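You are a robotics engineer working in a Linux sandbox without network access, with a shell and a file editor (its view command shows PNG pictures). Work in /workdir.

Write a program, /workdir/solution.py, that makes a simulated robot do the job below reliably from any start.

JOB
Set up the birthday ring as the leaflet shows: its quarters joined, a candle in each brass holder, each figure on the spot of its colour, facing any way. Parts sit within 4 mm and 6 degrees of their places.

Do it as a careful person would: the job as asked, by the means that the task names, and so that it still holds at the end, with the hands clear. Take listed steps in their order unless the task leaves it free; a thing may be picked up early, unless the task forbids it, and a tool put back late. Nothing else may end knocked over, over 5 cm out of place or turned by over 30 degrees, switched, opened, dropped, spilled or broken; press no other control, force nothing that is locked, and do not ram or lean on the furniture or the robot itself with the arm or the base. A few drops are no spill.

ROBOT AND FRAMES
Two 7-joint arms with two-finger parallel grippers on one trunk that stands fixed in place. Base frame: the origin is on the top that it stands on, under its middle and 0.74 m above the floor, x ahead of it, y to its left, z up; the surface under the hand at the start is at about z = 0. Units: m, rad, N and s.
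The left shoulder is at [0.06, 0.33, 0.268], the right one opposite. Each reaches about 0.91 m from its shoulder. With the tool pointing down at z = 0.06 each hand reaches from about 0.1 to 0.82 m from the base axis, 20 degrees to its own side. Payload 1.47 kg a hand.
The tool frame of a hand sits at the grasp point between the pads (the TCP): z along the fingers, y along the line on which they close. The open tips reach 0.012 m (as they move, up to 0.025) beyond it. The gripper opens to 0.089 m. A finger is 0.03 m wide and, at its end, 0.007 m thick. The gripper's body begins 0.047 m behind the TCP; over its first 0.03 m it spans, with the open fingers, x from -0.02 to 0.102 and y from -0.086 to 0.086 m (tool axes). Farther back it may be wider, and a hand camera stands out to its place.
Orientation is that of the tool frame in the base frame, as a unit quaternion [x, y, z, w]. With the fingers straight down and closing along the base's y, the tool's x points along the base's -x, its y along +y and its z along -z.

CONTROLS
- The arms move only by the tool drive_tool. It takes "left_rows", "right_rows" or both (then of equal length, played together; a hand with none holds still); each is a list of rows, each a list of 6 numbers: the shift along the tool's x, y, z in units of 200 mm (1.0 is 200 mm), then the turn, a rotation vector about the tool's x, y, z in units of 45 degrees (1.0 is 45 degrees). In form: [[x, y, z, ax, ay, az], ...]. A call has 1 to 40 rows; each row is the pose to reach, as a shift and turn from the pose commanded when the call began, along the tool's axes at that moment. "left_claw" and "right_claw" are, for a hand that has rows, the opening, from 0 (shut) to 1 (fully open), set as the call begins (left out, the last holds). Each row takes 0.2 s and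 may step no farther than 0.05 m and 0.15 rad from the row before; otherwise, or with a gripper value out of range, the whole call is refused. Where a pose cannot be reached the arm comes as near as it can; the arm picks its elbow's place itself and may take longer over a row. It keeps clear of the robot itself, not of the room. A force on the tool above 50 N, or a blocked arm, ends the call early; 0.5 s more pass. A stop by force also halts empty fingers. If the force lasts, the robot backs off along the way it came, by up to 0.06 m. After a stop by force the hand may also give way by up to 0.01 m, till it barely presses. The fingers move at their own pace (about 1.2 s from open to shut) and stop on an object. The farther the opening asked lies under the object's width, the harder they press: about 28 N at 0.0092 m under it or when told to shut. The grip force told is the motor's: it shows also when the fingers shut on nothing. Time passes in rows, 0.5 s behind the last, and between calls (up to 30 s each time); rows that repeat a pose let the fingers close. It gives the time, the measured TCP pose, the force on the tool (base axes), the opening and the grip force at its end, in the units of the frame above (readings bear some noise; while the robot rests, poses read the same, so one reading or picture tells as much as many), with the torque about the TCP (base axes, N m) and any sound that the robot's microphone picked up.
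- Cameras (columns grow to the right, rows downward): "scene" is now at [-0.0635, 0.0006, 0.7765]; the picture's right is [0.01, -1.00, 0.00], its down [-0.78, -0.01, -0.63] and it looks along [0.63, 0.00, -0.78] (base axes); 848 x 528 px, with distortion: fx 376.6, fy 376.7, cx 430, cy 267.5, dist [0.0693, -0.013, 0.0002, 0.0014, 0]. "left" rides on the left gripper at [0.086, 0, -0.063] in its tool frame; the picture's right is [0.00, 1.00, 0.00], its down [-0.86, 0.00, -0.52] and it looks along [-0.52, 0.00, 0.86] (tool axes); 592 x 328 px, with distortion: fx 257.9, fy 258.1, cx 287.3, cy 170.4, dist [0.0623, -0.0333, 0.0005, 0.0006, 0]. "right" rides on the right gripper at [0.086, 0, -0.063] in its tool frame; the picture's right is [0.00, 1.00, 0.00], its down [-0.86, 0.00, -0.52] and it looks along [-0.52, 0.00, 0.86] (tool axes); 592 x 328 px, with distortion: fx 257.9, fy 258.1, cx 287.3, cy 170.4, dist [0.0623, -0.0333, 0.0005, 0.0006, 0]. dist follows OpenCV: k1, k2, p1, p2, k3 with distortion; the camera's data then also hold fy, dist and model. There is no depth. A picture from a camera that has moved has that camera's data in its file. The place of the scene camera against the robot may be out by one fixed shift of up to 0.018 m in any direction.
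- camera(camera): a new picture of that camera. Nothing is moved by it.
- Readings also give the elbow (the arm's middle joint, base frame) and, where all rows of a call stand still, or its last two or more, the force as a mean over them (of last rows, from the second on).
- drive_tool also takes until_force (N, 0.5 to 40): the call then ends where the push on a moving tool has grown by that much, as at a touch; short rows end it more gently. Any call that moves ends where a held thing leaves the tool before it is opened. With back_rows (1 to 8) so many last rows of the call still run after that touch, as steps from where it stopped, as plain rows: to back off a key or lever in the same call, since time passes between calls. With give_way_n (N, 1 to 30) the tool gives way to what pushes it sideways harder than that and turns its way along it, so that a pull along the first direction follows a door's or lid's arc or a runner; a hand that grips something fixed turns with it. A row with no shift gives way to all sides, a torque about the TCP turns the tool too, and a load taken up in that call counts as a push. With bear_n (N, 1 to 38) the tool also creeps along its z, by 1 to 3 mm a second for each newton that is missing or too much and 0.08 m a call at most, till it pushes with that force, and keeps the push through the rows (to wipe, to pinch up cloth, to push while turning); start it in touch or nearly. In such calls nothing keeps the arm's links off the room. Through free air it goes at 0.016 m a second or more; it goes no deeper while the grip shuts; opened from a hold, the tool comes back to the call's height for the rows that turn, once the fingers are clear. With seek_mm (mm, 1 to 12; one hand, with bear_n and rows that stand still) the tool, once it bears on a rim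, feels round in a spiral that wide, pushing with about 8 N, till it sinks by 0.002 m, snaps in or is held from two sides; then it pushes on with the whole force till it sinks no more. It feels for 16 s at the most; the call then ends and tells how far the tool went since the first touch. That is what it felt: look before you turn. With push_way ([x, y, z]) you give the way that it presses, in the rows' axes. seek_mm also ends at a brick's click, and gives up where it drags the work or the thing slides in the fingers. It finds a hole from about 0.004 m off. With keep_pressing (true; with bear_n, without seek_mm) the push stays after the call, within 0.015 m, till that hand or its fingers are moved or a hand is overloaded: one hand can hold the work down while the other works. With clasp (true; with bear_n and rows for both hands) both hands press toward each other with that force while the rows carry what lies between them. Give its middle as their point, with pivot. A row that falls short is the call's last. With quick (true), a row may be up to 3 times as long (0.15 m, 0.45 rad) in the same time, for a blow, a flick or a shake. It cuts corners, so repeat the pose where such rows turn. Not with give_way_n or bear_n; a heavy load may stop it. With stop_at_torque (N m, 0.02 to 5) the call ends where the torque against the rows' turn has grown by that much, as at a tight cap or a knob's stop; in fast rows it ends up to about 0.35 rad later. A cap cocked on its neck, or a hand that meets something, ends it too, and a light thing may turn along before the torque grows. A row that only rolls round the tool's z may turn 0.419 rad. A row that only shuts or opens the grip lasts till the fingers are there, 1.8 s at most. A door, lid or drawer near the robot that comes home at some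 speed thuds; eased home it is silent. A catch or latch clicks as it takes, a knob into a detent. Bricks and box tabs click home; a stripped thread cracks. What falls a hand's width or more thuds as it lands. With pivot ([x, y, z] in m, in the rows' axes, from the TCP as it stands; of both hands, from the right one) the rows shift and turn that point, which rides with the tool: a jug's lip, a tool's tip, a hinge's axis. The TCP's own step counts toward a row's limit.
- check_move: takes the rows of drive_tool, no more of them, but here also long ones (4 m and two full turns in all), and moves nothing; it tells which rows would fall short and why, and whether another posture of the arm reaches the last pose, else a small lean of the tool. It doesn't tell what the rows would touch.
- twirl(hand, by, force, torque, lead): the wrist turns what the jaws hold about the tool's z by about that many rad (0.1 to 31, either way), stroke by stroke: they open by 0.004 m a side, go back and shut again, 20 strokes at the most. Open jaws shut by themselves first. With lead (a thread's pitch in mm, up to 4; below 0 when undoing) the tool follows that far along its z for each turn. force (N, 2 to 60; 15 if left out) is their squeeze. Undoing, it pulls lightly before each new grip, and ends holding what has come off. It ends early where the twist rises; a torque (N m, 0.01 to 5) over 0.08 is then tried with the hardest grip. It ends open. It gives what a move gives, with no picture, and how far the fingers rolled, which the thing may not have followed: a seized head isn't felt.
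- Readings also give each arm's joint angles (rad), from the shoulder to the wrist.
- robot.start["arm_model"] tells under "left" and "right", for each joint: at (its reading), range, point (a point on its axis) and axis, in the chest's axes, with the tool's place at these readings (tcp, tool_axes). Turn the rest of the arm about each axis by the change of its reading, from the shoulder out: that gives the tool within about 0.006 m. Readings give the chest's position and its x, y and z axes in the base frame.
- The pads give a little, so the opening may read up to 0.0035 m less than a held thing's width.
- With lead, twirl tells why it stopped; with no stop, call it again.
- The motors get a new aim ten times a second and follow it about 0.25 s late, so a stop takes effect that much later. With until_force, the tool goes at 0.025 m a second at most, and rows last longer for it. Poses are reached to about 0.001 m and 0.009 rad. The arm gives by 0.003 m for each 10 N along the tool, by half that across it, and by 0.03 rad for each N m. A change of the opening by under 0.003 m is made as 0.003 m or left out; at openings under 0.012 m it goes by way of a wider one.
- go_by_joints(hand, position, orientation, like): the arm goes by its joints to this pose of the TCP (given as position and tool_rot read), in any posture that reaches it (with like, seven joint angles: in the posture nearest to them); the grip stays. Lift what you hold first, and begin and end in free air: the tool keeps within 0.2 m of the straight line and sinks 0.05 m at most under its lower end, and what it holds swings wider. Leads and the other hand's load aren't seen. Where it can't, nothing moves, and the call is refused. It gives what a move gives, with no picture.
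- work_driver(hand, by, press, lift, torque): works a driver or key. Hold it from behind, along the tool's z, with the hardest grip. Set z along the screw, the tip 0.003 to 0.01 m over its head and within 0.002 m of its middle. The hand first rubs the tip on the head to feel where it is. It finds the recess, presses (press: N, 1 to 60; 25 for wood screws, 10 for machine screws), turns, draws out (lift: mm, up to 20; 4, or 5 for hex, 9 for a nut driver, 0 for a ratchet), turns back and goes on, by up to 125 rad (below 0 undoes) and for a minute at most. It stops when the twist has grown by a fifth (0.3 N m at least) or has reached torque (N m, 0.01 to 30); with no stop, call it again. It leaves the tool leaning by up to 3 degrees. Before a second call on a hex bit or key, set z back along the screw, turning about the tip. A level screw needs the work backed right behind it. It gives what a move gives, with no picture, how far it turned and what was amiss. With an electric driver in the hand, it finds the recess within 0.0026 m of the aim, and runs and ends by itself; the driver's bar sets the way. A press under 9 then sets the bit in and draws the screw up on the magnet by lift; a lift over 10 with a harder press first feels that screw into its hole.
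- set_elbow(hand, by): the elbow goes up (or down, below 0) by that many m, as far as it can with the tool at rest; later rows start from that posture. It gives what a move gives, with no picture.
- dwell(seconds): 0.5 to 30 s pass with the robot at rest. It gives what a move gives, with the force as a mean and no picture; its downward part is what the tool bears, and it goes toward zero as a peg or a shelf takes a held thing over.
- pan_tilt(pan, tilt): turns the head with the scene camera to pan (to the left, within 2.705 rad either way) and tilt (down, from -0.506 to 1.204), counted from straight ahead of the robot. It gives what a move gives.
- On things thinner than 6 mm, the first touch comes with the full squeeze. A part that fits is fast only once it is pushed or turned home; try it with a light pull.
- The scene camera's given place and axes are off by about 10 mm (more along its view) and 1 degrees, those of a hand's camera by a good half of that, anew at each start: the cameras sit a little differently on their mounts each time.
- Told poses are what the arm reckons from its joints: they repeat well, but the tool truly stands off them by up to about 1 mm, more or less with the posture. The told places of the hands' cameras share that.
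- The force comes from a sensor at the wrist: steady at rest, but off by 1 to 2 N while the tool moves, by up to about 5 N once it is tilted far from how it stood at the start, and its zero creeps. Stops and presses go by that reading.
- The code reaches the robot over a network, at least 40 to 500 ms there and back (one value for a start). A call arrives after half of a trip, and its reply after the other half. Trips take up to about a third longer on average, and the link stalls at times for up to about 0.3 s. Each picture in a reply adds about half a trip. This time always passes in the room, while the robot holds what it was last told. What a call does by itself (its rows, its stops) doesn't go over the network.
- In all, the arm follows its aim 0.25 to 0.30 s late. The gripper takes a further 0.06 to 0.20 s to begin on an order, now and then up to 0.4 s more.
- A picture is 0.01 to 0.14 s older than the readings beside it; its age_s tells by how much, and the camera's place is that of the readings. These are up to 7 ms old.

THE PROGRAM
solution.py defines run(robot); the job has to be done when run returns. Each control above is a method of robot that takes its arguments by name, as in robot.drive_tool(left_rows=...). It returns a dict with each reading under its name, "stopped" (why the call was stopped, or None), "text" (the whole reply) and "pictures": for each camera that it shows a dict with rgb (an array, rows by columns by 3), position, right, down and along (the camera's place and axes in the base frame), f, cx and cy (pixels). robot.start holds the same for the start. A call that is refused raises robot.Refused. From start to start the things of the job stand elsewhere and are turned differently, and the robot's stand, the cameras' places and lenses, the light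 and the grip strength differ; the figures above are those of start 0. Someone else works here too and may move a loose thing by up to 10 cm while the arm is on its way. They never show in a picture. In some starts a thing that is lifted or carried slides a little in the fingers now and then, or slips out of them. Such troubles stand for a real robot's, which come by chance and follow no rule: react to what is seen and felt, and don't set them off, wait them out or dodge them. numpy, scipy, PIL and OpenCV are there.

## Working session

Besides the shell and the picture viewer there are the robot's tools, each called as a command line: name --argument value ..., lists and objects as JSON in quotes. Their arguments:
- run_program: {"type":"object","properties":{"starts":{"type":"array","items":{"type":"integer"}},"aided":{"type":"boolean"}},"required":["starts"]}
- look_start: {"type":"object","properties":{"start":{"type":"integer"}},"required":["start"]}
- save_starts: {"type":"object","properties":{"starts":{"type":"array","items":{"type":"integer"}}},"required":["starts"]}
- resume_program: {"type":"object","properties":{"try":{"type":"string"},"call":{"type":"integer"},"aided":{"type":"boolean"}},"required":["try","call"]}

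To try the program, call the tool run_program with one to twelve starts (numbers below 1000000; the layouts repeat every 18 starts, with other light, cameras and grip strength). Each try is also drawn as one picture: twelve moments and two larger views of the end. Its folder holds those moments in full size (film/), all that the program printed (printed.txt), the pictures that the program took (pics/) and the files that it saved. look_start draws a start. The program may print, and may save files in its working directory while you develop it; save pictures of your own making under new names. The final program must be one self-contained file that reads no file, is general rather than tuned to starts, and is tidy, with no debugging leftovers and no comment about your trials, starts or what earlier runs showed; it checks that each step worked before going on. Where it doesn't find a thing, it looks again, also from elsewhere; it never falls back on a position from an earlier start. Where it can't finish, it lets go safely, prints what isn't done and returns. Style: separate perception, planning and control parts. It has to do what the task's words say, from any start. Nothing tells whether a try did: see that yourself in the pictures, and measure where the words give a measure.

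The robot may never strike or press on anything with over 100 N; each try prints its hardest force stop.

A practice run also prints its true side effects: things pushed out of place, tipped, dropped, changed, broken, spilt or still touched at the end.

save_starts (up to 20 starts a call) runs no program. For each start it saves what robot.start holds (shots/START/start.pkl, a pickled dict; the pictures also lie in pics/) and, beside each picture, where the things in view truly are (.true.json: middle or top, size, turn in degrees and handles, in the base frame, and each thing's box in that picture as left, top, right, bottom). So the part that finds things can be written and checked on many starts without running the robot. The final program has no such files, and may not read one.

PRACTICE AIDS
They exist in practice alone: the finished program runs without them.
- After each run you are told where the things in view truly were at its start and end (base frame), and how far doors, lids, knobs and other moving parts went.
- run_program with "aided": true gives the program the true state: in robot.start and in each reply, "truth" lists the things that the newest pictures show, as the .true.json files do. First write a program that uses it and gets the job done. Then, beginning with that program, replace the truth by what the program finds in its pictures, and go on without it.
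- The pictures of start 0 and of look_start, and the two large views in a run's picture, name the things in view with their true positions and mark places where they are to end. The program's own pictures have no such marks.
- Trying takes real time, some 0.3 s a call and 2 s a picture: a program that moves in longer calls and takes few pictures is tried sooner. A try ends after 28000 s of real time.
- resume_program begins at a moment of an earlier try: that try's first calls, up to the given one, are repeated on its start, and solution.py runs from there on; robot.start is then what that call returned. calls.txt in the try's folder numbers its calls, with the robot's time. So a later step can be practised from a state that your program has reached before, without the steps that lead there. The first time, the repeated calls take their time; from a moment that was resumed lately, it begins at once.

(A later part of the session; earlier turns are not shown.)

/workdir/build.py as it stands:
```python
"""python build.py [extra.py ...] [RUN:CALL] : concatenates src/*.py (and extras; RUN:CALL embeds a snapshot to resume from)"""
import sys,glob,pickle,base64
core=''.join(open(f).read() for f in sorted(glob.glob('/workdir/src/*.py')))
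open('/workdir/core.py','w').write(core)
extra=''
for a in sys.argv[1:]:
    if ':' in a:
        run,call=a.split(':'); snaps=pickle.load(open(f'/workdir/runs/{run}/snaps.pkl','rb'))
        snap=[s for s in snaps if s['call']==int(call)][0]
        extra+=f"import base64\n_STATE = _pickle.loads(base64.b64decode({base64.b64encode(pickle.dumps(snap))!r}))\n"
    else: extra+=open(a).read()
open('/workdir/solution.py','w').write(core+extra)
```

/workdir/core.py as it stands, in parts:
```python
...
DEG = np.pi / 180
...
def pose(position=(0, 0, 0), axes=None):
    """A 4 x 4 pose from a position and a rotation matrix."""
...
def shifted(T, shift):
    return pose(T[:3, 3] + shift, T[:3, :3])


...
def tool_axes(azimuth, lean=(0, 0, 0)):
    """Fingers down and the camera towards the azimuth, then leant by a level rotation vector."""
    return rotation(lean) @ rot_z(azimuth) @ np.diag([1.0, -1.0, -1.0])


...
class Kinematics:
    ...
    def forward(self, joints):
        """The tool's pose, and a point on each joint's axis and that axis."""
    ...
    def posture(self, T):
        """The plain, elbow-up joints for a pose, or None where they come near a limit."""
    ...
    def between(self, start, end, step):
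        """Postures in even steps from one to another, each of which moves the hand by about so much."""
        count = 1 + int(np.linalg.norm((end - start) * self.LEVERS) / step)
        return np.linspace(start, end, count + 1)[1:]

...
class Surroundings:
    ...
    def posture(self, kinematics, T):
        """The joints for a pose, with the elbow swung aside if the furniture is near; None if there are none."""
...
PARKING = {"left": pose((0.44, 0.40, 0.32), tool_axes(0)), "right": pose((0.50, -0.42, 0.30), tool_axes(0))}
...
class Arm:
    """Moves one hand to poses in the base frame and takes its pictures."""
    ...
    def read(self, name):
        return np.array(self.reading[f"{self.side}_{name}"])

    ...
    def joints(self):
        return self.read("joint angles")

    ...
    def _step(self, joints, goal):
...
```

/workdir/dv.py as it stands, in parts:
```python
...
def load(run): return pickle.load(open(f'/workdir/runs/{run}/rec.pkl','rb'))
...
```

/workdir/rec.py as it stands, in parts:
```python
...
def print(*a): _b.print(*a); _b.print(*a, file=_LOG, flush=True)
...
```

```bash
cd /workdir; grep -n -B6 -A3 "leant" runs/026_start111/log.txt | cut -c1-220; for r in 027 028 029 030; do echo == $r; head -c 1500 runs/${r}_start111/log.txt; done; cat x_lean.py; grep -n "def upper_arm_shape" -A22 src/b_geom.py; sed -n '/^class Kinematics/,$p' src/b_geom.py
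```

```text
197-[303]     misfit (0.1 0.1 0.1)
198-[303] MOVE tree l c2.7 (g0.0 p0.8 r0.0) w12 [0.61  0.412 0.054] az-35 lean30 -> [0.597 0.046 0.06 ] az45 lean30 FINAL t=604
199-[304]     sweep l 1/1 3.4s [ 0.01  0.81 -0.01  1.09 -0.28  1.67 -0.59] (-0.0 -1.6 -0.6)(0.1 0.1 -0.1) 
200-[305]     refit tree (-1.3 0.1 0.2)(0.3 -0.1 -0.6) 0.86
201-[307]     refit tree (1.7 -0.9 0.6)(-0.1 -0.1 0.2) 0.78
202-[311]     held (0.9 0.7 -0.2)(0.2 0.7 0.6) 0.47
203:[313]     !! the left upper arm leant on something, up to 15 N
204-[313]     sweep l 1/1 2.9s [0.1  0.76 0.33 1.24 0.25 1.4  1.09] (0.5 -0.9 -0.3)(0.0 0.3 -0.1) 
205-Trouble: the left hand was stopped on its way.
206-[316]     sweep l 1/2 5.0s [ 1.07  0.75  0.01  1.25 -0.6   1.09 -1.52] (-0.0 0.1 0.0)(0.2 0.2 0.0) 
== 027
[66] RES hub False 4.0s [-0.021  0.197  0.021  1.707 -0.002  1.393  0.   ] [-0.021 -0.003  0.021  0.007 -0.002 -0.007  0.   ]
[67] RES over a False 1.7s [-0.016  0.496  0.028  1.115 -0.307  1.663 -0.576] [-0.028  0.002  0.04  -0.004 -0.017  0.003  0.004]
[68] RES a False 1.3s [-0.007  0.794  0.019  1.122 -0.311  1.658 -0.571] [-0.019  0.     0.031  0.003 -0.021 -0.002  0.009]
[69] RES a->b False 2.8s [0.091 0.754 0.339 1.248 0.253 1.396 1.084] [-0.003  0.002  0.001 -0.001  0.002  0.001 -0.003]
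[70] RES b->a False 2.9s [ 0.007  0.791 -0.009  1.127 -0.29   1.653 -0.581] [-0.005 -0.003  0.003  0.008  0.    -0.007 -0.001]
[71] RES a->half False 1.9s [ 0.054  0.771  0.162  1.189 -0.019  1.524  0.253] [ 0.001 -0.002 -0.001  0.005  0.    -0.004 -0.001]
[72] RES half->b False 1.9s [0.103 0.749 0.325 1.251 0.262 1.396 1.086] [ 0.009 -0.003 -0.014  0.002  0.011  0.001 -0.001]
[73] RES b->half False 2.1s [ 0.051  0.775  0.164  1.183 -0.023  1.527  0.251] [-0.002  0.002  0.001 -0.001 -0.004 -0.001 -0.003]
[74] RES half->a False 2.0s [ 0.     0.794  0.     1.121 -0.293  1.658 -0.578] [-0.012  0.     0.012  0.002 -0.003 -0.002  0.002]
[75] RES a->b again False 3.0s [0.119 0.749 0.302 1.246 0.272 1.401 1.075] [ 0.025 -0.003 -0.037 -0.003  0.021  0.006 -0.012]
[76] RES b up False 1.0s [0.115 0.7   0.304 1.246 0.272 1.401 1.073] [ 0.021 -0.002 -0.035 -0.003  0.021  0.006 -0.014]
[77] RES b->a, 0.05 higher False 3.1s [-0.007  0.744  0.016  1.122 -0.307  1.658 -0.569] [-0.019  0.     0.028  0.0== 028
== 029
== 030

def _exp(job):
    _restore(job)
    left,right=job.pilot.arms; K=left.kinematics
    job.pilot.park(right)
    a=np.array([0.012,0.794,-0.012,1.119,-0.29,1.66,-0.58]); b=np.array([0.0944,0.7519,0.3385,1.2486,0.251,1.3954,1.0873])
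    def to(j,name):
        t=left.reading['time_s']; left._step(j,K.forward(j)[0])
        _p('RES',name,'leant' in left.reading['text'],f'{left.reading["time_s"]-t:.1f}s',left.joints.round(3),(left.joints-j).round(3))
    up=np.eye(7)[1]*0.3
    left.set_gap(0.012)
    to(np.array([0.0,0.2,0,1.7,0,1.4,0]),'hub'); to(a-up,'over a'); to(a,'a')
    to(b,'a->b'); to(a,'b->a')
    to((a+b)/2,'a->half'); to(b,'half->b'); to((a+b)/2,'b->half'); to(a,'half->a')
    to(b,'a->b again')
    to(b-up/6,'b up'); to(a-up/6,'b->a, 0.05 higher'); to(b-up/6,'a->b, 0.05 higher')
    to(b-up,'over b')
Job.build=_exp
Job.finish=lambda job:None
432:def upper_arm_shape():
433-    """The upper arm, with x along it and y towards the trunk, where it bulges."""
434-    link = [(x, y, side * z) for x, half in ((0, 21), (130, 73), (290, 73)) for side in (-1, 1)
435-            for y, z in ((-50, half), (85, half), (107, half - 20))]
436-    return Shape([("white", link), ("white", box((20, 130), (0, 124), (-28, 28)))], 20 * MM)
437-
438-
439-class Kinematics:
440-    """One arm's joints, from the model that the robot tells."""
441-    LEVERS = np.array([0.6, 0.6, 0.45, 0.5, 0.3, 0.3, 0.18])
442-
443-    def __init__(self, model, chest):
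444-        self.zero = np.array(model["at"])
445-        self.limits = np.array(model["range"])
446-        self.points = np.array(model["point"]) + chest
447-        self.axes = unit(model["axis"])
448-        self.tool = pose(np.array(model["tcp"]) + chest,
449-                         Rotation.from_matrix(np.array(model["tool_axes"]).T).as_matrix())
450-        self.shoulder, self.sense = self.points[0], np.sign(self.axes[0, 2])
451-        self.margin = 1.5 * MM
452-
453-    def forward(self, joints):
454-        """The tool's pose, and a point on each joint's axis and that axis."""
class Kinematics:
    """One arm's joints, from the model that the robot tells."""
    LEVERS = np.array([0.6, 0.6, 0.45, 0.5, 0.3, 0.3, 0.18])

    def __init__(self, model, chest):
        self.zero = np.array(model["at"])
        self.limits = np.array(model["range"])
        self.points = np.array(model["point"]) + chest
        self.axes = unit(model["axis"])
        self.tool = pose(np.array(model["tcp"]) + chest,
                         Rotation.from_matrix(np.array(model["tool_axes"]).T).as_matrix())
        self.shoulder, self.sense = self.points[0], np.sign(self.axes[0, 2])
        self.margin = 1.5 * MM

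    def forward(self, joints):
        """The tool's pose, and a point on each joint's axis and that axis."""
        turn, shift = np.eye(3), np.zeros(3)
        points, axes = np.empty((7, 3)), np.empty((7, 3))
        for index, change in enumerate(joints - self.zero):
            points[index], axes[index] = turn @ self.points[index] + shift, turn @ self.axes[index]
            turn = turn @ rotation(self.axes[index] * change)
            shift = points[index] - turn @ self.points[index]
        return pose(shift, turn) @ self.tool, points, axes

    def heading(self, position):
        return np.arctan2(*(position - self.shoulder)[1::-1])

    def solve(self, T, joints, swivel=1.0):
        """The nearest joints that reach a pose, as the arm picks them, or None; swivel weighs the upper arm's roll."""
        joints = np.array(joints, float)
        for _ in range(30):
            reached, points, axes = self.forward(joints)
            turn = cv2.Rodrigues(T[:3, :3] @ reached[:3, :3].T)[0].ravel()
            error = np.r_[T[:3, 3] - reached[:3, 3], 0.3 * turn]
            if np.abs(error).max() < 3e-4:
                return joints
            jacobian = np.c_[np.cross(axes, reached[:3, 3] - points), 0.3 * axes].T
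            jacobian[:, 2] *= swivel
            step = jacobian.T @ np.linalg.solve(jacobian @ jacobian.T + 2e-4 * np.eye(6), error)
            step[2] *= swivel
            joints += step * min(1, 0.5 / np.abs(step).max())
        return None

    def posture(self, T):
        """The plain, elbow-up joints for a pose, or None where they come near a limit."""
        heading = self.heading(T[:3, 3])
        azimuth, lean = azimuth_and_lean(T)
        roll = wrap(azimuth - heading)
        joints = np.array([self.sense * heading, 0.3, 0, 1.9, 0, 0.95, -self.sense * roll])
        steps = 1 + int(np.linalg.norm(lean) / (20 * DEG))
        for share in np.arange(1, steps + 1) / steps:
            axes = tool_axes(azimuth, share * lean)
            # The wrist's place is kept while the tool is leant, so that no step is out of reach.
            position = T[:3, 3] + 0.25 * (axes[:, 2] - T[:3, 2])
            joints = self.solve(pose(position, axes), joints, 0.3)
            if joints is None:
                return None
        return joints if self.at_ease(joints, 0.25) else None

    def rolled(self, T, joints, roll):
        """The joints for a pose with the upper arm at a given roll, which swings the elbow aside; or None."""
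        return self.solve(T, np.r_[joints[:2], roll, joints[3:]], 0)

    def at_ease(self, joints, margin):
        """Whether all joints keep this far from their limits and the elbow from being stretched."""
        room = np.minimum(joints - self.limits[:, 0], self.limits[:, 1] - joints)
        return room.min() > margin and joints[3] > 0.4 + margin

    def links(self, joints):
        """The upper arm's pose, and points along the forearm and the wrist."""
        tool, points, axes = self.forward(joints)
        along, inward, flange = unit(points[2] - points[1]), self.sense * axes[1], apply(tool, (0, 0, -0.21))
        return (pose(points[1], np.c_[along, inward, np.cross(along, inward)]),
                np.concatenate([np.linspace(points[3], points[5], 8), np.linspace(points[5], flange, 3)]))

    def between(self, start, end, step):
        """Postures in even steps from one to another, each of which moves the hand by about so much."""
        count = 1 + int(np.linalg.norm((end - start) * self.LEVERS) / step)
        return np.linspace(start, end, count + 1)[1:]head: cannot open 'runs/028_start111/log.txt' for reading: No such file or directory
head: cannot open 'runs/029_start111/log.txt' for reading: No such file or directory
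head: cannot open 'runs/030_start111/log.txt' for reading: No such file or directory
```

```bash
cd /workdir && grep -l "leant" runs/*/log.txt | tr '\n' ' '; grep -h -o "the [a-z]* [a-z ]* leant on[^|]*" runs/*/log.txt | sort | uniq -c | sort -rn | head -20; grep -n "leaflet" src/b_geom.py src/f_scene.py | head -20
```

```text
runs/014_start46/log.txt runs/016_start52/log.txt runs/022_start52/log.txt runs/026_start111/log.txt       2 the left upper arm leant on something, up to 7 N
      2 the left upper arm leant on something, up to 23 N
      2 the left upper arm leant on something, up to 15 N
      1 the right upper arm leant on something, up to 9 N
      1 the right upper arm leant on something, up to 5 N
      1 the left upper arm leant on something, up to 19 N
      1 the left upper arm leant on something, up to 18 N
      1 the left upper arm leant on something, up to 13 N
src/b_geom.py:251:# The colour of each figure's spot, in the order of the leaflet.
src/b_geom.py:255:FURNITURE = ("table", "counter", "leaflet", "peg board", "quarter board")
src/b_geom.py:331:    """The boards about their middles, the leaflet over its foot, the rest about the table's far left corner."""
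src/b_geom.py:337:        "leaflet": [("white", [(x, y, z) for x, z in ((0, 0), (-150, 270), (-150, 0)) for y in (-215, 215)])],
src/f_scene.py:58:    def find_leaflet(self, views):
src/f_scene.py:59:        """The leaflet's stand: first its front edge, then its place along that, which few views tell."""
src/f_scene.py:60:        shape, others = shape_of("leaflet"), self.known()
src/f_scene.py:71:            self.furniture["leaflet"].T = T if score > 0.45 else None
src/f_scene.py:162:        if self.furniture["leaflet"].T is None:
src/f_scene.py:163:            self.find_leaflet(views)
```

save_starts --starts '[138]'

```text
shots/138: start.pkl, pics/000_scene.true.json, pics/000_right.true.json, pics/000_left.true.json
```

```bash
cd /workdir && cat dv.py | head -70; ls runs/031_start138/pics | tail -4; cat runs/031_start138/pics/$(ls runs/031_start138/pics | grep json | tail -1); for r in 028 029 030; do echo == $r; cat runs/${r}_start111/solution.py | tail -12 | cut -c1-200; grep -i "leant\|joint\|RES" runs/${r}_start111/printed.txt | cut -c1-200; done
```

```text
"""development helpers"""
import pickle, glob, json, time, sys
from scipy.spatial.distance import cdist
from core import *
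import core
from mont import mont
np.set_printoptions(precision=4,suppress=True,linewidth=200)
def toolpose(r,h): return pose(r[h+'_position'],Rotation.from_quat(r[h+'_tool_rot']).as_matrix())
def views_of(log,cams=None):
    cams=cams or {'left':Camera(),'right':Camera()}
    return [View(p,cams[h],toolpose(r,h),r[h+'_finger_gap']) for h,r,p in log],cams
def bgr(v): return np.clip(v.rgb[:,:,::-1],0,255).astype(np.uint8).copy()
def overlay(v,items,s=2,occl=True,crop=None):
    im=cv2.resize(bgr(v),None,fx=s,fy=s,interpolation=cv2.INTER_CUBIC)
    for k,(sh,T) in enumerate(items):
        o=visible_outline(v,sh,T,[it for j,it in enumerate(items) if j!=k] if occl else [])
        if len(o.points):
            for u in v.project(apply(T,o.points))[0]:
                cv2.circle(im,tuple(((u+.5)*s*16-8).astype(int)),10,(255,255,0),-1,cv2.LINE_AA,4)
    if crop is not None:
        u=((v.project(crop[0])[0]+.5)*s).astype(int); r=crop[1]
        im=cv2.getRectSubPix(im,(2*r,2*r),(float(u[0]),float(u[1])))
    return im
def labels(v,items):
    H,W=v.valid.shape
    uu,vv=np.meshgrid(np.arange(W),np.arange(H))
    d=np.stack([(uu-v.centre[0])/v.focal[0],(vv-v.centre[1])/v.focal[1],np.ones((H,W))],-1)@v.T[:3,:3].T
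    dep=np.full((H,W),np.inf); lab=np.full((H,W),-1); own=np.full((H,W),-1)
    for k,(sh,T) in enumerate([*items,v.fingers]):
        m=v.cover(sh,T,1)
        if not m.any(): continue
        dd=d[m]@T[:3,:3]; o=apply(inverse(T),v.T[:3,3])
        z,ma=map(np.concatenate,zip(*[sh.cast(o,dd[i:i+8000]) for i in range(0,len(dd),8000)]))
        b=z<dep[m]; idx=tuple(a[b] for a in np.nonzero(m)); dep[idx]=z[b]; lab[idx]=ma[b]; own[idx]=k
    return lab,own,d
def gmm(X,k,it=25,seed=0):
    from scipy.cluster.vq import kmeans2
    rng=np.random.default_rng(seed); X=X[rng.permutation(len(X))[:30000]].astype(float)
    l=kmeans2(X*[1,1,.4],k,minit='++',seed=seed)[1] if k>1 else np.zeros(len(X),int)
    R=np.eye(k)[l]; U=np.ones_like(R)
    for _ in range(it):
        out=[];P=[];Us=[]
        for j in range(k):
            w=R[:,j]*U[:,j]; m=w@X/w.sum(); C=((X-m).T*w)@(X-m)/R[:,j].sum()+np.diag([.018,.018,.06])**2
            Lc=np.linalg.cholesky(C); d=(((X-m)@np.linalg.inv(Lc).T)**2).sum(1)
            P.append(R[:,j].mean()*(1+d/10)**-6.5/np.prod(np.diag(Lc))); Us.append(13/(10+d)); out.append((m,Lc,R[:,j].mean()))
        P=np.array(P).T; R=P/P.sum(1,keepdims=True); U=np.array(Us).T
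    return out
def write_colours(S,K):
    lines=[]
    for name in MATERIALS:
        if name not in S: continue
        X=np.concatenate(S[name])
        for m,Lc,w in gmm(X,K.get(name,1)):
            print(name,len(X),round(w,2),m)
            if w>0.04: lines.append(f'    ("{name}", {tuple(int(round(a*1000)) for a in m)}, {tuple(int(round(a*1000)) for a in Lc[np.tril_indices(3)])}),')
    open('/workdir/src/c_colours.py','w').write('''
# =============================================================================
# Perception: colours and views
# =============================================================================

# The materials' colours as clusters of colour_features, in thousandths: the
# mean, and the lower triangle of the covariance's Cholesky root.
COLOURS = (
'''+'\n'.join(lines)+'\n)\n')
def load(run): return pickle.load(open(f'/workdir/runs/{run}/rec.pkl','rb'))
def calls(run,lo=0,hi=10000,side=None):
    for i,(n,kw,r) in enumerate(load(run)):
        if not lo<=i<hi or n in('start','camera'): continue
        if isinstance(r,str): print(i,n,'REFUSED',r); continue
596_right.json
596_right.png
598_right.json
598_right.png
{"position": [0.3576, 0.0481, 0.252], "right": [0.3444, 0.9388, 0.0013], "down": [0.8024, -0.2951, 0.5186], "along": [0.4873, -0.1777, -0.855], "f": 257.9, "cx": 287.3, "cy": 170.4, "fy": 258.1, "dist": [0.0623, -0.0333, 0.0005, 0.0006, 0], "model": "radial", "age_s": 0.039}== 028

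def run(robot):
    for name, kw in (("there", {'hand': 'left', 'position': [0.596445772907727, 0.04739476198362058, 0.15547051361383352], 'like': [0.09438697945144779, 0.7518558499811796, 0.3385174622147578, 1.24861
        r = robot.go_by_joints(**kw)
        print(name, r["time_s"], r["left_joint angles"], [l for l in r["text"].split("\n") if "leant" in l])
there 614.9 [0.106, 0.749, 0.319, 1.251, 0.264, 1.393, 1.077] ['the left upper arm leant on something, up to 11 N']
== 029

def run(robot):
    def show(name, r): print(name, r["time_s"], r["left_joint angles"], [l for l in r["text"].split("\n") if "leant" in l])
    show("start", robot.start)
    show("dwell", robot.dwell(seconds=1))
    for name, kw in [(0.1, {'hand': 'left', 'position': [0.6288282132505436, 0.36583220499897284, 0.14110019481820302], 'orientation': [0.9438957545824229, -0.23753396597158669, -0.2189107023894088, -
        show(name, robot.go_by_joints(**kw))
== 030
def run(robot):
    start = dict(_START, **robot.start)
    class R:
        Refused = robot.Refused
        go_by_joints = staticmethod(robot.go_by_joints)
    R.start = start
    a=Arm(R,'left'); K=a.kinematics
    s=a.joints; b=np.array([0.0944,0.7519,0.3385,1.2486,0.251,1.3954,1.0873])
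    print(s)
    for j in K.between(s,b,0.25):
        r=a._step(j,K.forward(j)[0])
        print(r,a.reading['time_s'],a.joints.round(3).tolist(),[l for l in a.reading['text'].split('\n') if 'leant' in l])
```

```bash
cd /workdir && cat runs/029_start111/printed.txt runs/030_start111/printed.txt | cut -c1-160; python - <<'E'
import pickle
st=pickle.load(open('shots/138/start.pkl','rb'))
S={k:st[k] for k in ('arm_model','chest position')}
core=open('core.py').read()
open('solution.py','w').write(core+f'''
_START={S!r}
def run(robot):
    class R:
        Refused = robot.Refused
        go_by_joints = staticmethod(robot.go_by_joints); drive_tool=staticmethod(robot.drive_tool)
    R.start = dict(_START, **robot.start)
    a=Arm(R,'right'); K=a.kinematics
    park=K.posture(PARKING['right']); insp=K.posture(pose((0.438,0.018,0.19),tool_axes(160*DEG)))
    print(park.round(2),insp.round(2))
    def to(name,b,step):
        for j in K.between(a.joints,b,step):
            t=a.reading['time_s']; a._step(j,K.forward(j)[0])
            print(name,round(a.reading['time_s']-t,1),a.joints.round(2).tolist(),[l[-12:] for l in a.reading['text'].split('\\n') if 'leant' in l])
    to('out',insp,0.25); to('back',park,0.25); to('out',insp,2); to('back',park,2); to('out',insp,0.4); to('back fine',park,0.08)
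''')
E
```

```text
start 612.0 [0.017, 0.796, -0.023, 1.119, -0.288, 1.656, -0.586] []
dwell 613.8 [0.017, 0.796, -0.023, 1.119, -0.288, 1.656, -0.586] []
0.1 614.9 [0.044, 0.791, -0.012, 1.131, -0.22, 1.628, -0.429] []
0.25 617.0 [0.035, 0.78, 0.07, 1.157, -0.15, 1.587, -0.171] []
0.5 618.5 [0.054, 0.77, 0.164, 1.187, -0.023, 1.522, 0.25] []
0.75 620.0 [0.087, 0.764, 0.232, 1.208, 0.124, 1.468, 0.665] []
1 621.4 [0.099, 0.75, 0.332, 1.248, 0.255, 1.398, 1.086] []
[ 0.017  0.796 -0.023  1.119 -0.288  1.656 -0.586]
True 614.8 [0.065, 0.775, 0.141, 1.183, -0.009, 1.527, 0.239] []
True 616.7 [0.103, 0.756, 0.326, 1.239, 0.26, 1.405, 1.082] []
```

resume_program --try "031_start138" --call 549

```text
start 138: the program ran to its end; ended at 998 s after 19 calls; force stops 0; side effects: none; picture: runs/039_start138/film.png
truly, at the start (base frame, m): blue ring quarter middle [0.45, 0.081, 0.01], turned 176.0 degrees; green ring quarter middle [0.662, -0.154, 0.019], turned -88.0 degrees; yellow ring quarter middle [0.372, -0.258, 0.019], turned -70.0 degrees; red ring quarter middle [0.524, -0.183, 0.019], turned -82.0 degrees; brass candle holder middle [0.665, 0.402, 0.015], turned 82.0 degrees; beeswax candle middle [0.399, 0.192, 0.05], turned 90.0 degrees; brass candle holder middle [0.621, 0.254, 0.021], turned 90.0 degrees; beeswax candle middle [0.399, 0.254, 0.05], turned 90.0 degrees; brass candle holder middle [0.621, 0.316, 0.021], turned 90.0 degrees; beeswax candle middle [0.399, 0.316, 0.05], turned 90.0 degrees; brass candle holder middle [0.621, 0.378, 0.021], turned 90.0 degrees; beeswax candle middle [0.399, 0.378, 0.05], turned 90.0 degrees; wooden number four middle [0.357, 0.415, 0.036], turned -100.0 degrees; wooden sailing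 boat middle [0.664, 0.154, 0.036], turned 145.0 degrees; wooden fish middle [0.473, 0.378, 0.032], turned 90.0 degrees; wooden lighthouse middle [0.547, 0.316, 0.044], turned 90.0 degrees
truly, at the end (base frame, m): blue ring quarter middle [0.551, 0.057, 0.01], turned -60.0 degrees; green ring quarter middle [0.515, -0.077, 0.01], turned -150.0 degrees; yellow ring quarter middle [0.382, -0.041, 0.01], turned 120.0 degrees; red ring quarter middle [0.417, 0.093, 0.01], turned 30.0 degrees; brass candle holder middle [0.561, 0.062, 0.022], turned 83.0 degrees; beeswax candle middle [0.411, 0.104, 0.067], turned 79.0 degrees; brass candle holder middle [0.521, -0.088, 0.022], turned 56.0 degrees; beeswax candle middle [0.562, 0.063, 0.067], turned 69.0 degrees; brass candle holder middle [0.411, 0.104, 0.022], turned 57.0 degrees; beeswax candle middle [0.521, -0.088, 0.067], turned 49.0 degrees; brass candle holder middle [0.371, -0.046, 0.022], turned 101.0 degrees; beeswax candle middle [0.37, -0.046, 0.067], turned 75.0 degrees; wooden number four middle [0.411, -0.087, 0.043], turned -45.0 degrees; wooden sailing boat middle [0.561, -0.047, 0.043], turned 150.0 degrees; wooden fish middle [0.466, -0.102, 0.033], turned 135.0 degrees; wooden lighthouse middle [0.521, 0.103, 0.045], turned 150.0 degrees
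[-0.2  -0.1   0.    1.95 -0.    1.3  -0.2 ] [ 0.74  0.18  0.    1.93 -0.    1.03 -2.05]
out 2.4 [-0.03, -0.01, 0.14, 1.95, 0.0, 1.2, -0.81] []
out 1.5 [0.41, 0.08, 0.02, 1.94, -0.0, 1.11, -1.43] []
out 1.5 [0.68, 0.18, 0.07, 1.93, -0.02, 1.03, -2.04] []
back 1.7 [0.53, 0.09, -0.1, 1.94, 0.0, 1.12, -1.44] []
back 2.3 [0.37, -0.01, -0.25, 1.94, -0.0, 1.21, -0.82] []
back 1.6 [-0.18, -0.1, -0.02, 1.95, 0.0, 1.29, -0.2] []
out 3.7 [0.72, 0.18, 0.03, 1.93, -0.01, 1.03, -2.04] []
back 3.0 [-0.15, -0.1, -0.05, 1.94, -0.0, 1.3, -0.2] []
out 1.9 [0.1, 0.05, 0.17, 1.93, -0.01, 1.17, -1.12] []
out 1.9 [0.71, 0.18, 0.04, 1.93, -0.01, 1.03, -2.04] []
back fine 1.2 [0.66, 0.15, -0.02, 1.93, 0.0, 1.06, -1.85] []
back fine 1.9 [0.61, 0.12, -0.08, 1.93, 0.0, 1.09, -1.64] []
back fine 1.1 [0.56, 0.09, -0.13, 1.93, 0.01, 1.12, -1.44] []
back fine 1.1 [0.5, 0.06, -0.18, 1.94, 0.01, 1.15, -1.23] []
back fine 1.2 [0.45, 0.03, -0.23, 1.94, 0.0, 1.18, -1.02] []
back fine 1.2 [0.4, -0.01, -0.28, 1.94, -0.01, 1.21, -0.81] []
back fine 1.3 [0.34, -0.04, -0.32, 1.94, -0.01, 1.24, -0.6] []
back fine 1.4 [-0.08, -0.07, -0.02, 1.95, -0.0, 1.27, -0.41] []
back fine 1.1 [-0.13, -0.11, -0.06, 1.95, -0.01, 1.29, -0.2] []
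```

```bash
cd /workdir && python build.py
```

```text
(no output)
```

```bash
cd /workdir && python - <<'E'
from dv import *
rows=[]
for d in sorted(glob.glob('runs/02[56]_start*'))+glob.glob('runs/03[3-6]_start*'):
    try: log=pickle.load(open(d+'/rec.pkl','rb'))
    except Exception: continue
    for i,e in enumerate(log):
        if e and e[0]=='go_by_joints' and not isinstance(e[2],str):
            h=e[1]['hand']; j=np.array(e[2][h+'_joint angles']); like=np.array(e[1]['like'])
            rows.append((np.abs(j-like).max(),d[5:],i,h,like.round(2),j.round(2)))
rows.sort(key=lambda r:-r[0]); e=np.array([r[0] for r in rows]); print(len(e),[(t,int((e>t).sum())) for t in (0.05,0.1,0.15,0.2,0.3,0.5)])
for r in rows[:14]: print(round(r[0],2),*r[1:])
E
cat > solution.py <<'E'
def run(robot):
    print(robot.start["text"])
E
```

```text
2653 [(0.05, 566), (0.1, 215), (0.15, 113), (0.2, 62), (0.3, 5), (0.5, 0)]
0.33 025_start100 275 right [ 0.77  0.02  0.    2.35 -0.    0.77  2.07] [ 0.44  0.02  0.33  2.35 -0.01  0.78  2.08]
0.33 025_start88 468 left [ 0.81 -0.   -0.    2.17  0.    0.97  0.01] [ 0.48 -0.    0.32  2.18  0.    0.96  0.  ]
0.32 026_start110 410 left [ 0.8   0.03  0.    2.14 -0.    0.97  0.03] [ 0.48  0.04  0.32  2.13 -0.02  0.98  0.04]
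0.31 026_start109 395 left [0.87 0.02 0.   2.23 0.   0.89 0.09] [ 0.56  0.03  0.31  2.23 -0.01  0.89  0.1 ]
0.3 026_start119 428 left [ 0.78  0.02  0.    2.15 -0.    0.97 -0.01] [ 0.48  0.02  0.3   2.15 -0.01  0.98 -0.  ]
0.3 026_start117 158 right [ 0.73 -0.01  0.    2.38  0.    0.77  1.77] [ 0.43 -0.01  0.3   2.38  0.    0.76  1.77]
0.3 025_start100 576 left [0.87 0.02 0.   2.1  0.   0.98 0.08] [ 0.57  0.03  0.3   2.1  -0.01  0.98  0.09]
0.27 026_start111 279 left [ 0.57  0.04 -0.    2.21 -0.    0.89  0.05] [ 0.3   0.04  0.27  2.21 -0.01  0.89  0.06]
0.27 026_start111 472 left [-0.05  0.02  0.    2.23 -0.    0.9  -1.6 ] [ 0.22  0.02 -0.27  2.23  0.01  0.9  -1.61]
0.27 026_start123 177 right [ 0.75  0.04  0.    2.32 -0.    0.78 -1.09] [ 0.48  0.04  0.27  2.33 -0.02  0.77 -1.08]
0.26 025_start97 435 left [ 0.82 -0.01  0.    2.18 -0.    0.97  0.03] [ 0.56 -0.02  0.26  2.2   0.    0.96  0.03]
0.26 025_start94 478 left [ 0.82 -0.   -0.    2.17 -0.    0.97  0.05] [ 0.56 -0.    0.26  2.18 -0.    0.96  0.05]
0.26 026_start114 443 left [ 0.8   0.01 -0.    2.16 -0.    0.97  0.03] [0.55 0.01 0.26 2.16 0.   0.97 0.03]
0.25 026_start125 150 right [ 0.67  0.05  0.    2.31  0.    0.78 -1.42] [ 0.42  0.04  0.25  2.32 -0.02  0.78 -1.41]
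```

resume_program --try "031_start138" --call 548

```text
start 138: the program ran to its end; ended at 964 s after 0 calls; force stops 0; side effects: none; picture: runs/040_start138/film.png
truly, at the start (base frame, m): blue ring quarter middle [0.45, 0.081, 0.01], turned 176.0 degrees; green ring quarter middle [0.662, -0.154, 0.019], turned -88.0 degrees; yellow ring quarter middle [0.372, -0.258, 0.019], turned -70.0 degrees; red ring quarter middle [0.524, -0.183, 0.019], turned -82.0 degrees; brass candle holder middle [0.665, 0.402, 0.015], turned 82.0 degrees; beeswax candle middle [0.399, 0.192, 0.05], turned 90.0 degrees; brass candle holder middle [0.621, 0.254, 0.021], turned 90.0 degrees; beeswax candle middle [0.399, 0.254, 0.05], turned 90.0 degrees; brass candle holder middle [0.621, 0.316, 0.021], turned 90.0 degrees; beeswax candle middle [0.399, 0.316, 0.05], turned 90.0 degrees; brass candle holder middle [0.621, 0.378, 0.021], turned 90.0 degrees; beeswax candle middle [0.399, 0.378, 0.05], turned 90.0 degrees; wooden number four middle [0.357, 0.415, 0.036], turned -100.0 degrees; wooden sailing boat middle [0.664, 0.154, 0.036], turned 145.0 degrees; wooden fish middle [0.473, 0.378, 0.032], turned 90.0 degrees; wooden lighthouse middle [0.547, 0.316, 0.044], turned 90.0 degrees
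truly, at the end (base frame, m): blue ring quarter middle [0.551, 0.057, 0.01], turned -60.0 degrees; green ring quarter middle [0.515, -0.077, 0.01], turned -150.0 degrees; yellow ring quarter middle [0.382, -0.041, 0.01], turned 120.0 degrees; red ring quarter middle [0.417, 0.093, 0.01], turned 30.0 degrees; brass candle holder middle [0.561, 0.062, 0.022], turned 83.0 degrees; beeswax candle middle [0.411, 0.104, 0.067], turned 79.0 degrees; brass candle holder middle [0.521, -0.088, 0.022], turned 56.0 degrees; beeswax candle middle [0.562, 0.063, 0.067], turned 69.0 degrees; brass candle holder middle [0.411, 0.104, 0.022], turned 57.0 degrees; beeswax candle middle [0.521, -0.088, 0.067], turned 49.0 degrees; brass candle holder middle [0.371, -0.046, 0.022], turned 101.0 degrees; beeswax candle middle [0.37, -0.046, 0.067], turned 75.0 degrees; wooden number four middle [0.411, -0.087, 0.043], turned -45.0 degrees; wooden sailing boat middle [0.561, -0.047, 0.043], turned 150.0 degrees; wooden fish middle [0.466, -0.102, 0.033], turned 135.0 degrees; wooden lighthouse middle [0.521, 0.103, 0.045], turned 150.0 degrees
time_s: 963.9
left_position: [0.4404, 0.3976, 0.3186]
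left_tool_rot: [1.0, -0.001, -0.001, 0.0]
left_ft_force: [-0.8, 0.4, 0.8]
left_moment: [-0.06, -0.13, 0.02]
left_finger_gap: 0.0218
left_grip_force: 0.1
left_joint angles: [-0.182, -0.314, 0.003, 2.1, 0.002, 1.356, -0.178]
left_elbow: [0.02, 0.322, 0.5629]
right_position: [0.5303, -0.2768, 0.2653]
right_tool_rot: [0.894, 0.448, 0.0, 0.004]
right_ft_force: [0.4, -1.0, -1.0]
right_moment: [0.11, 0.06, -0.01]
right_finger_gap: 0.0883
right_grip_force: 0.0
right_joint angles: [0.365, -0.012, -0.246, 1.946, -0.01, 1.204, -0.808]
right_elbow: [0.1089, -0.325, 0.562]
chest position: [0.0002, -0.0, 0.2678]
chest axes: [[1.0, -0.0001, 0.0], [0.0001, 1.0, 0.0], [0.0, 0.0, 1.0]]
head pan, tilt: [0.201, 0.979]
```

```bash
cd /workdir && python build.py
```

```text
(no output)
```

```bash
cd /workdir && python - <<'E'
import pickle
st=pickle.load(open('shots/138/start.pkl','rb'))
S={k:st[k] for k in ('arm_model','chest position')}
core=open('core.py').read()
open('solution.py','w').write(core+f'''
_START={S!r}
def run(robot):
    class R:
        Refused = robot.Refused
        go_by_joints = staticmethod(robot.go_by_joints); drive_tool=staticmethod(robot.drive_tool)
    R.start = dict(_START, **robot.start)
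    a=Arm(R,'right'); K=a.kinematics; first=a.joints
    park=K.posture(PARKING['right'])
    def to(name,j,T=None):
        t=a.reading['time_s']; a._step(j,K.forward(j)[0] if T is None else T)
        print(name,round(a.reading['time_s']-t,1),a.joints.round(3).tolist(),[l[-12:] for l in a.reading['text'].split('\\n') if 'leant' in l])
    for k in range(4):
        to('park',park,shifted(PARKING['right'],(-0.0007,0,-0.0007))); to('back',first)
    to('park',park,PARKING['right'])
''')
E
```

```text
(no output)
```

resume_program --try "031_start138" --call 548

```text
start 138: the program ran to its end; ended at 981 s after 9 calls; force stops 0; side effects: none; picture: runs/041_start138/film.png
truly, at the start (base frame, m): blue ring quarter middle [0.45, 0.081, 0.01], turned 176.0 degrees; green ring quarter middle [0.662, -0.154, 0.019], turned -88.0 degrees; yellow ring quarter middle [0.372, -0.258, 0.019], turned -70.0 degrees; red ring quarter middle [0.524, -0.183, 0.019], turned -82.0 degrees; brass candle holder middle [0.665, 0.402, 0.015], turned 82.0 degrees; beeswax candle middle [0.399, 0.192, 0.05], turned 90.0 degrees; brass candle holder middle [0.621, 0.254, 0.021], turned 90.0 degrees; beeswax candle middle [0.399, 0.254, 0.05], turned 90.0 degrees; brass candle holder middle [0.621, 0.316, 0.021], turned 90.0 degrees; beeswax candle middle [0.399, 0.316, 0.05], turned 90.0 degrees; brass candle holder middle [0.621, 0.378, 0.021], turned 90.0 degrees; beeswax candle middle [0.399, 0.378, 0.05], turned 90.0 degrees; wooden number four middle [0.357, 0.415, 0.036], turned -100.0 degrees; wooden sailing boat middle [0.664, 0.154, 0.036], turned 145.0 degrees; wooden fish middle [0.473, 0.378, 0.032], turned 90.0 degrees; wooden lighthouse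 middle [0.547, 0.316, 0.044], turned 90.0 degrees
truly, at the end (base frame, m): blue ring quarter middle [0.551, 0.057, 0.01], turned -60.0 degrees; green ring quarter middle [0.515, -0.077, 0.01], turned -150.0 degrees; yellow ring quarter middle [0.382, -0.041, 0.01], turned 120.0 degrees; red ring quarter middle [0.417, 0.093, 0.01], turned 30.0 degrees; brass candle holder middle [0.561, 0.062, 0.022], turned 83.0 degrees; beeswax candle middle [0.411, 0.104, 0.067], turned 79.0 degrees; brass candle holder middle [0.521, -0.088, 0.022], turned 56.0 degrees; beeswax candle middle [0.562, 0.063, 0.067], turned 69.0 degrees; brass candle holder middle [0.411, 0.104, 0.022], turned 57.0 degrees; beeswax candle middle [0.521, -0.088, 0.067], turned 49.0 degrees; brass candle holder middle [0.371, -0.046, 0.022], turned 101.0 degrees; beeswax candle middle [0.37, -0.046, 0.067], turned 75.0 degrees; wooden number four middle [0.411, -0.087, 0.043], turned -45.0 degrees; wooden sailing boat middle [0.561, -0.047, 0.043], turned 150.0 degrees; wooden fish middle [0.466, -0.102, 0.033], turned 135.0 degrees; wooden lighthouse middle [0.521, 0.103, 0.045], turned 150.0 degrees
park 1.5 [-0.148, -0.106, -0.054, 1.951, 0.0, 1.293, -0.197] []
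back 1.7 [0.03, -0.014, 0.089, 1.95, -0.005, 1.197, -0.813] []
park 1.5 [-0.14, -0.105, -0.061, 1.95, -0.005, 1.299, -0.194] []
back 2.4 [0.033, -0.012, 0.08, 1.946, -0.005, 1.203, -0.813] []
park 2.3 [-0.133, -0.101, -0.065, 1.948, -0.009, 1.299, -0.192] []
back 1.7 [0.042, -0.01, 0.079, 1.946, -0.009, 1.204, -0.805] []
park 1.5 [-0.127, -0.108, -0.072, 1.955, -0.007, 1.29, -0.194] []
back 2.3 [0.045, -0.01, 0.07, 1.946, -0.007, 1.206, -0.808] []
park 2.4 [-0.12, -0.105, -0.075, 1.951, -0.007, 1.292, -0.194] []
```

```bash
cd /workdir && python build.py
```

```text
(no output)
```

```bash
cd /workdir && python build.py && wc -l solution.py && awk 'length>120{print FILENAME": "FNR": "length}' solution.py; python -m pyflakes solution.py 2>&1 | head; python - <<'E'
import ast,re,collections
src=open('solution.py').read(); tree=ast.parse(src)
names=[n.name for n in ast.walk(tree) if isinstance(n,(ast.FunctionDef,ast.ClassDef))]
for n in tree.body:
    if isinstance(n,ast.Assign):
        for t in n.targets: names+= [x.id for x in ast.walk(t) if isinstance(x,ast.Name)]
print('used once:',[n for n in set(names) if len(re.findall(r'\b'+n+r'\b',src))<2])
print([l for l in src.split('\n') if re.search(r'open\(|pickle|imwrite|start \d|trial|debug|TODO|truth',l)])
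E
sed -n '/^class Pinch/,/^def levelled/p' solution.py; diff -rq src bak/src15
```

```text
2606 solution.py
python3.13: No module named pyflakes
used once: ['run']
['            trials = np.repeat(poses, tries, axis=0)', '            middles = trials[:, :3, :3] @ shape.middle + trials[:, :3, 3]', '            trials[:, :3, :3] = turns @ trials[:, :3, :3]', '            trials[:, :3, 3] = middles + steps[:, :3] * 0.006 - trials[:, :3, :3] @ shape.middle', '            scores = self.scores(shape, trials, 110).reshape(-1, tries)', '            poses = trials.reshape(-1, tries, 4, 4)[np.arange(len(poses)), scores.argmax(1)]']
class Pinch:
    """A way to pinch a part: where, along which line, up to which width and at what cost.

    The hand may come at any of the pitches about the line, in degrees, and its tips may
    pass the point by any of the depths, in mm, each of which has a cost of its own.
    """
    point: np.ndarray
    line: np.ndarray
    width: float
    cost: float
    depths: dict
    pitches: tuple = range(-150, 151, 10)


def pinches_of(kind):
    """The pinches of a kind of part; those by the peg and from end to end free a figure that lies against a wall."""
    x, y, z = np.eye(3)
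    if kind in QUARTERS:
        return [Pinch(polar(RING_MIDDLE, degrees * DEG) + 10 * MM * z, polar(1, degrees * DEG), 0.053,
                      abs(degrees) / 15, {6: 0, 3.5: 0.6, -1.5: 2}, range(-40, 41, 10))
                for degrees in (0, -10, 10, -20, 20, -30, 30)]
    if kind == "holder":
        return [Pinch(22.5 * MM * z, y, 0.023, 0, {6: 0, 3.5: 0.6})]
    deep, across = {13: 0, 7: 0.3, 3.5: 0.8}, (*range(-110, -69, 10), *range(70, 111, 10))
    if kind == "candle":
        return [Pinch(height * MM * z, y, 0.014, cost, {**deep, 1: 1.5})
                for height, cost in ((55, 0), (72, 0.5), (38, 0.5))]
    shape = shape_of(kind)
    widest = shape.corners[np.abs(shape.corners[:, 0]) > np.abs(shape.corners[:, 0]).max() - 0.7 * MM, 2].mean()
    return [Pinch(44 * MM * z, y, FIGURE_THICKNESS + 2 * MM, 0, deep),
            Pinch(max(widest, 27 * MM) * z, x, 0.05, 1.5, deep),
            Pinch(6 * MM * z, x, 0.016, 3, {3.5: 0}, across),
            Pinch(shape.middle[2] * z, z, 0.077, 3, {3.5: 0, 0: 0.5}, across)]


@lru_cache(maxsize=None)
def grasps_of(kind):
    """All grasps of a kind of part, and their poses as one array."""
    shape, grasps = shape_of(kind), []
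    for pinch in pinches_of(kind):
        for pitch, depth, aside in itertools.product(pinch.pitches, pinch.depths, (0, -10, 10)):
            ahead = rotation(pinch.line * pitch * DEG) @ (polar(1, 0) if pinch.line[2] else -UP)
            axes = np.c_[np.cross(pinch.line, ahead), pinch.line, ahead]
            local = (shape.edge_points - pinch.point) @ axes + np.array([aside, 0, -depth]) * MM
            between = local[(np.abs(local[:, 0]) < PAD_HALF_WIDTH) & (np.abs(local[:, 2] + 0.0195) < 0.0195), 1]
            if len(between) == 0 or np.ptp(between) > pinch.width or (aside and kind in QUARTERS):
                continue
            width, middle = np.ptp(between), (between.min() + between.max()) / 2
            origin = pinch.point + axes @ (-aside * MM, middle, depth * MM - fingertip_reach(width))
            cost = pinch.cost + pinch.depths[depth] + 0.06 * abs(aside)
            for flip in (0, np.pi) if shape.sidedness else (0,):
                grasp = Grasp(pose(origin, axes @ rot_z(flip)), width, cost)
                if grasp.hand.distance(apply(inverse(grasp.T), shape.probes)) > 2 * MM:
                    grasps += [Grasp(pose(axes=rot_z(spin * DEG)) @ grasp.T, width, cost)
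                               for spin in range(0, 1 if shape.sidedness else 360, 15)]
    return grasps, np.array([grasp.T for grasp in grasps])


@lru_cache(maxsize=None)
def presses_of(kind):
    """Grasps of no width, with the fingertips astride a round part that lies on its side, and their poses."""
    shape, line, grasps = shape_of(kind), np.eye(3)[1], []
    length = 2 * shape.middle[2]
    for height, pitch in itertools.product(np.arange(-4 * MM, length + 6 * MM, 6 * MM), range(50, 131, 10)):
        ahead = rotation(line * pitch * DEG) @ -UP
        axes = np.c_[np.cross(line, ahead), line, ahead]
        local = (shape.edge_points - height * UP) @ axes
        under = local[(np.abs(local[:, 0]) < PAD_HALF_WIDTH - 5 * MM) & (np.abs(local[:, 1]) > FINGER_PLAY), 2]
        if len(under):
            T = pose(height * UP + ahead * (under.min() + 2 * MM - fingertip_reach(2 * FINGER_PLAY)), axes)
            grasps += [Grasp(spin @ T @ flip, 0, abs(height / length - 0.6) + abs(pitch - 90) / 40)
                       for spin in SPINS for flip in SPINS[::12]]
    return grasps, np.array([grasp.T for grasp in grasps])


def levelled(part):
```

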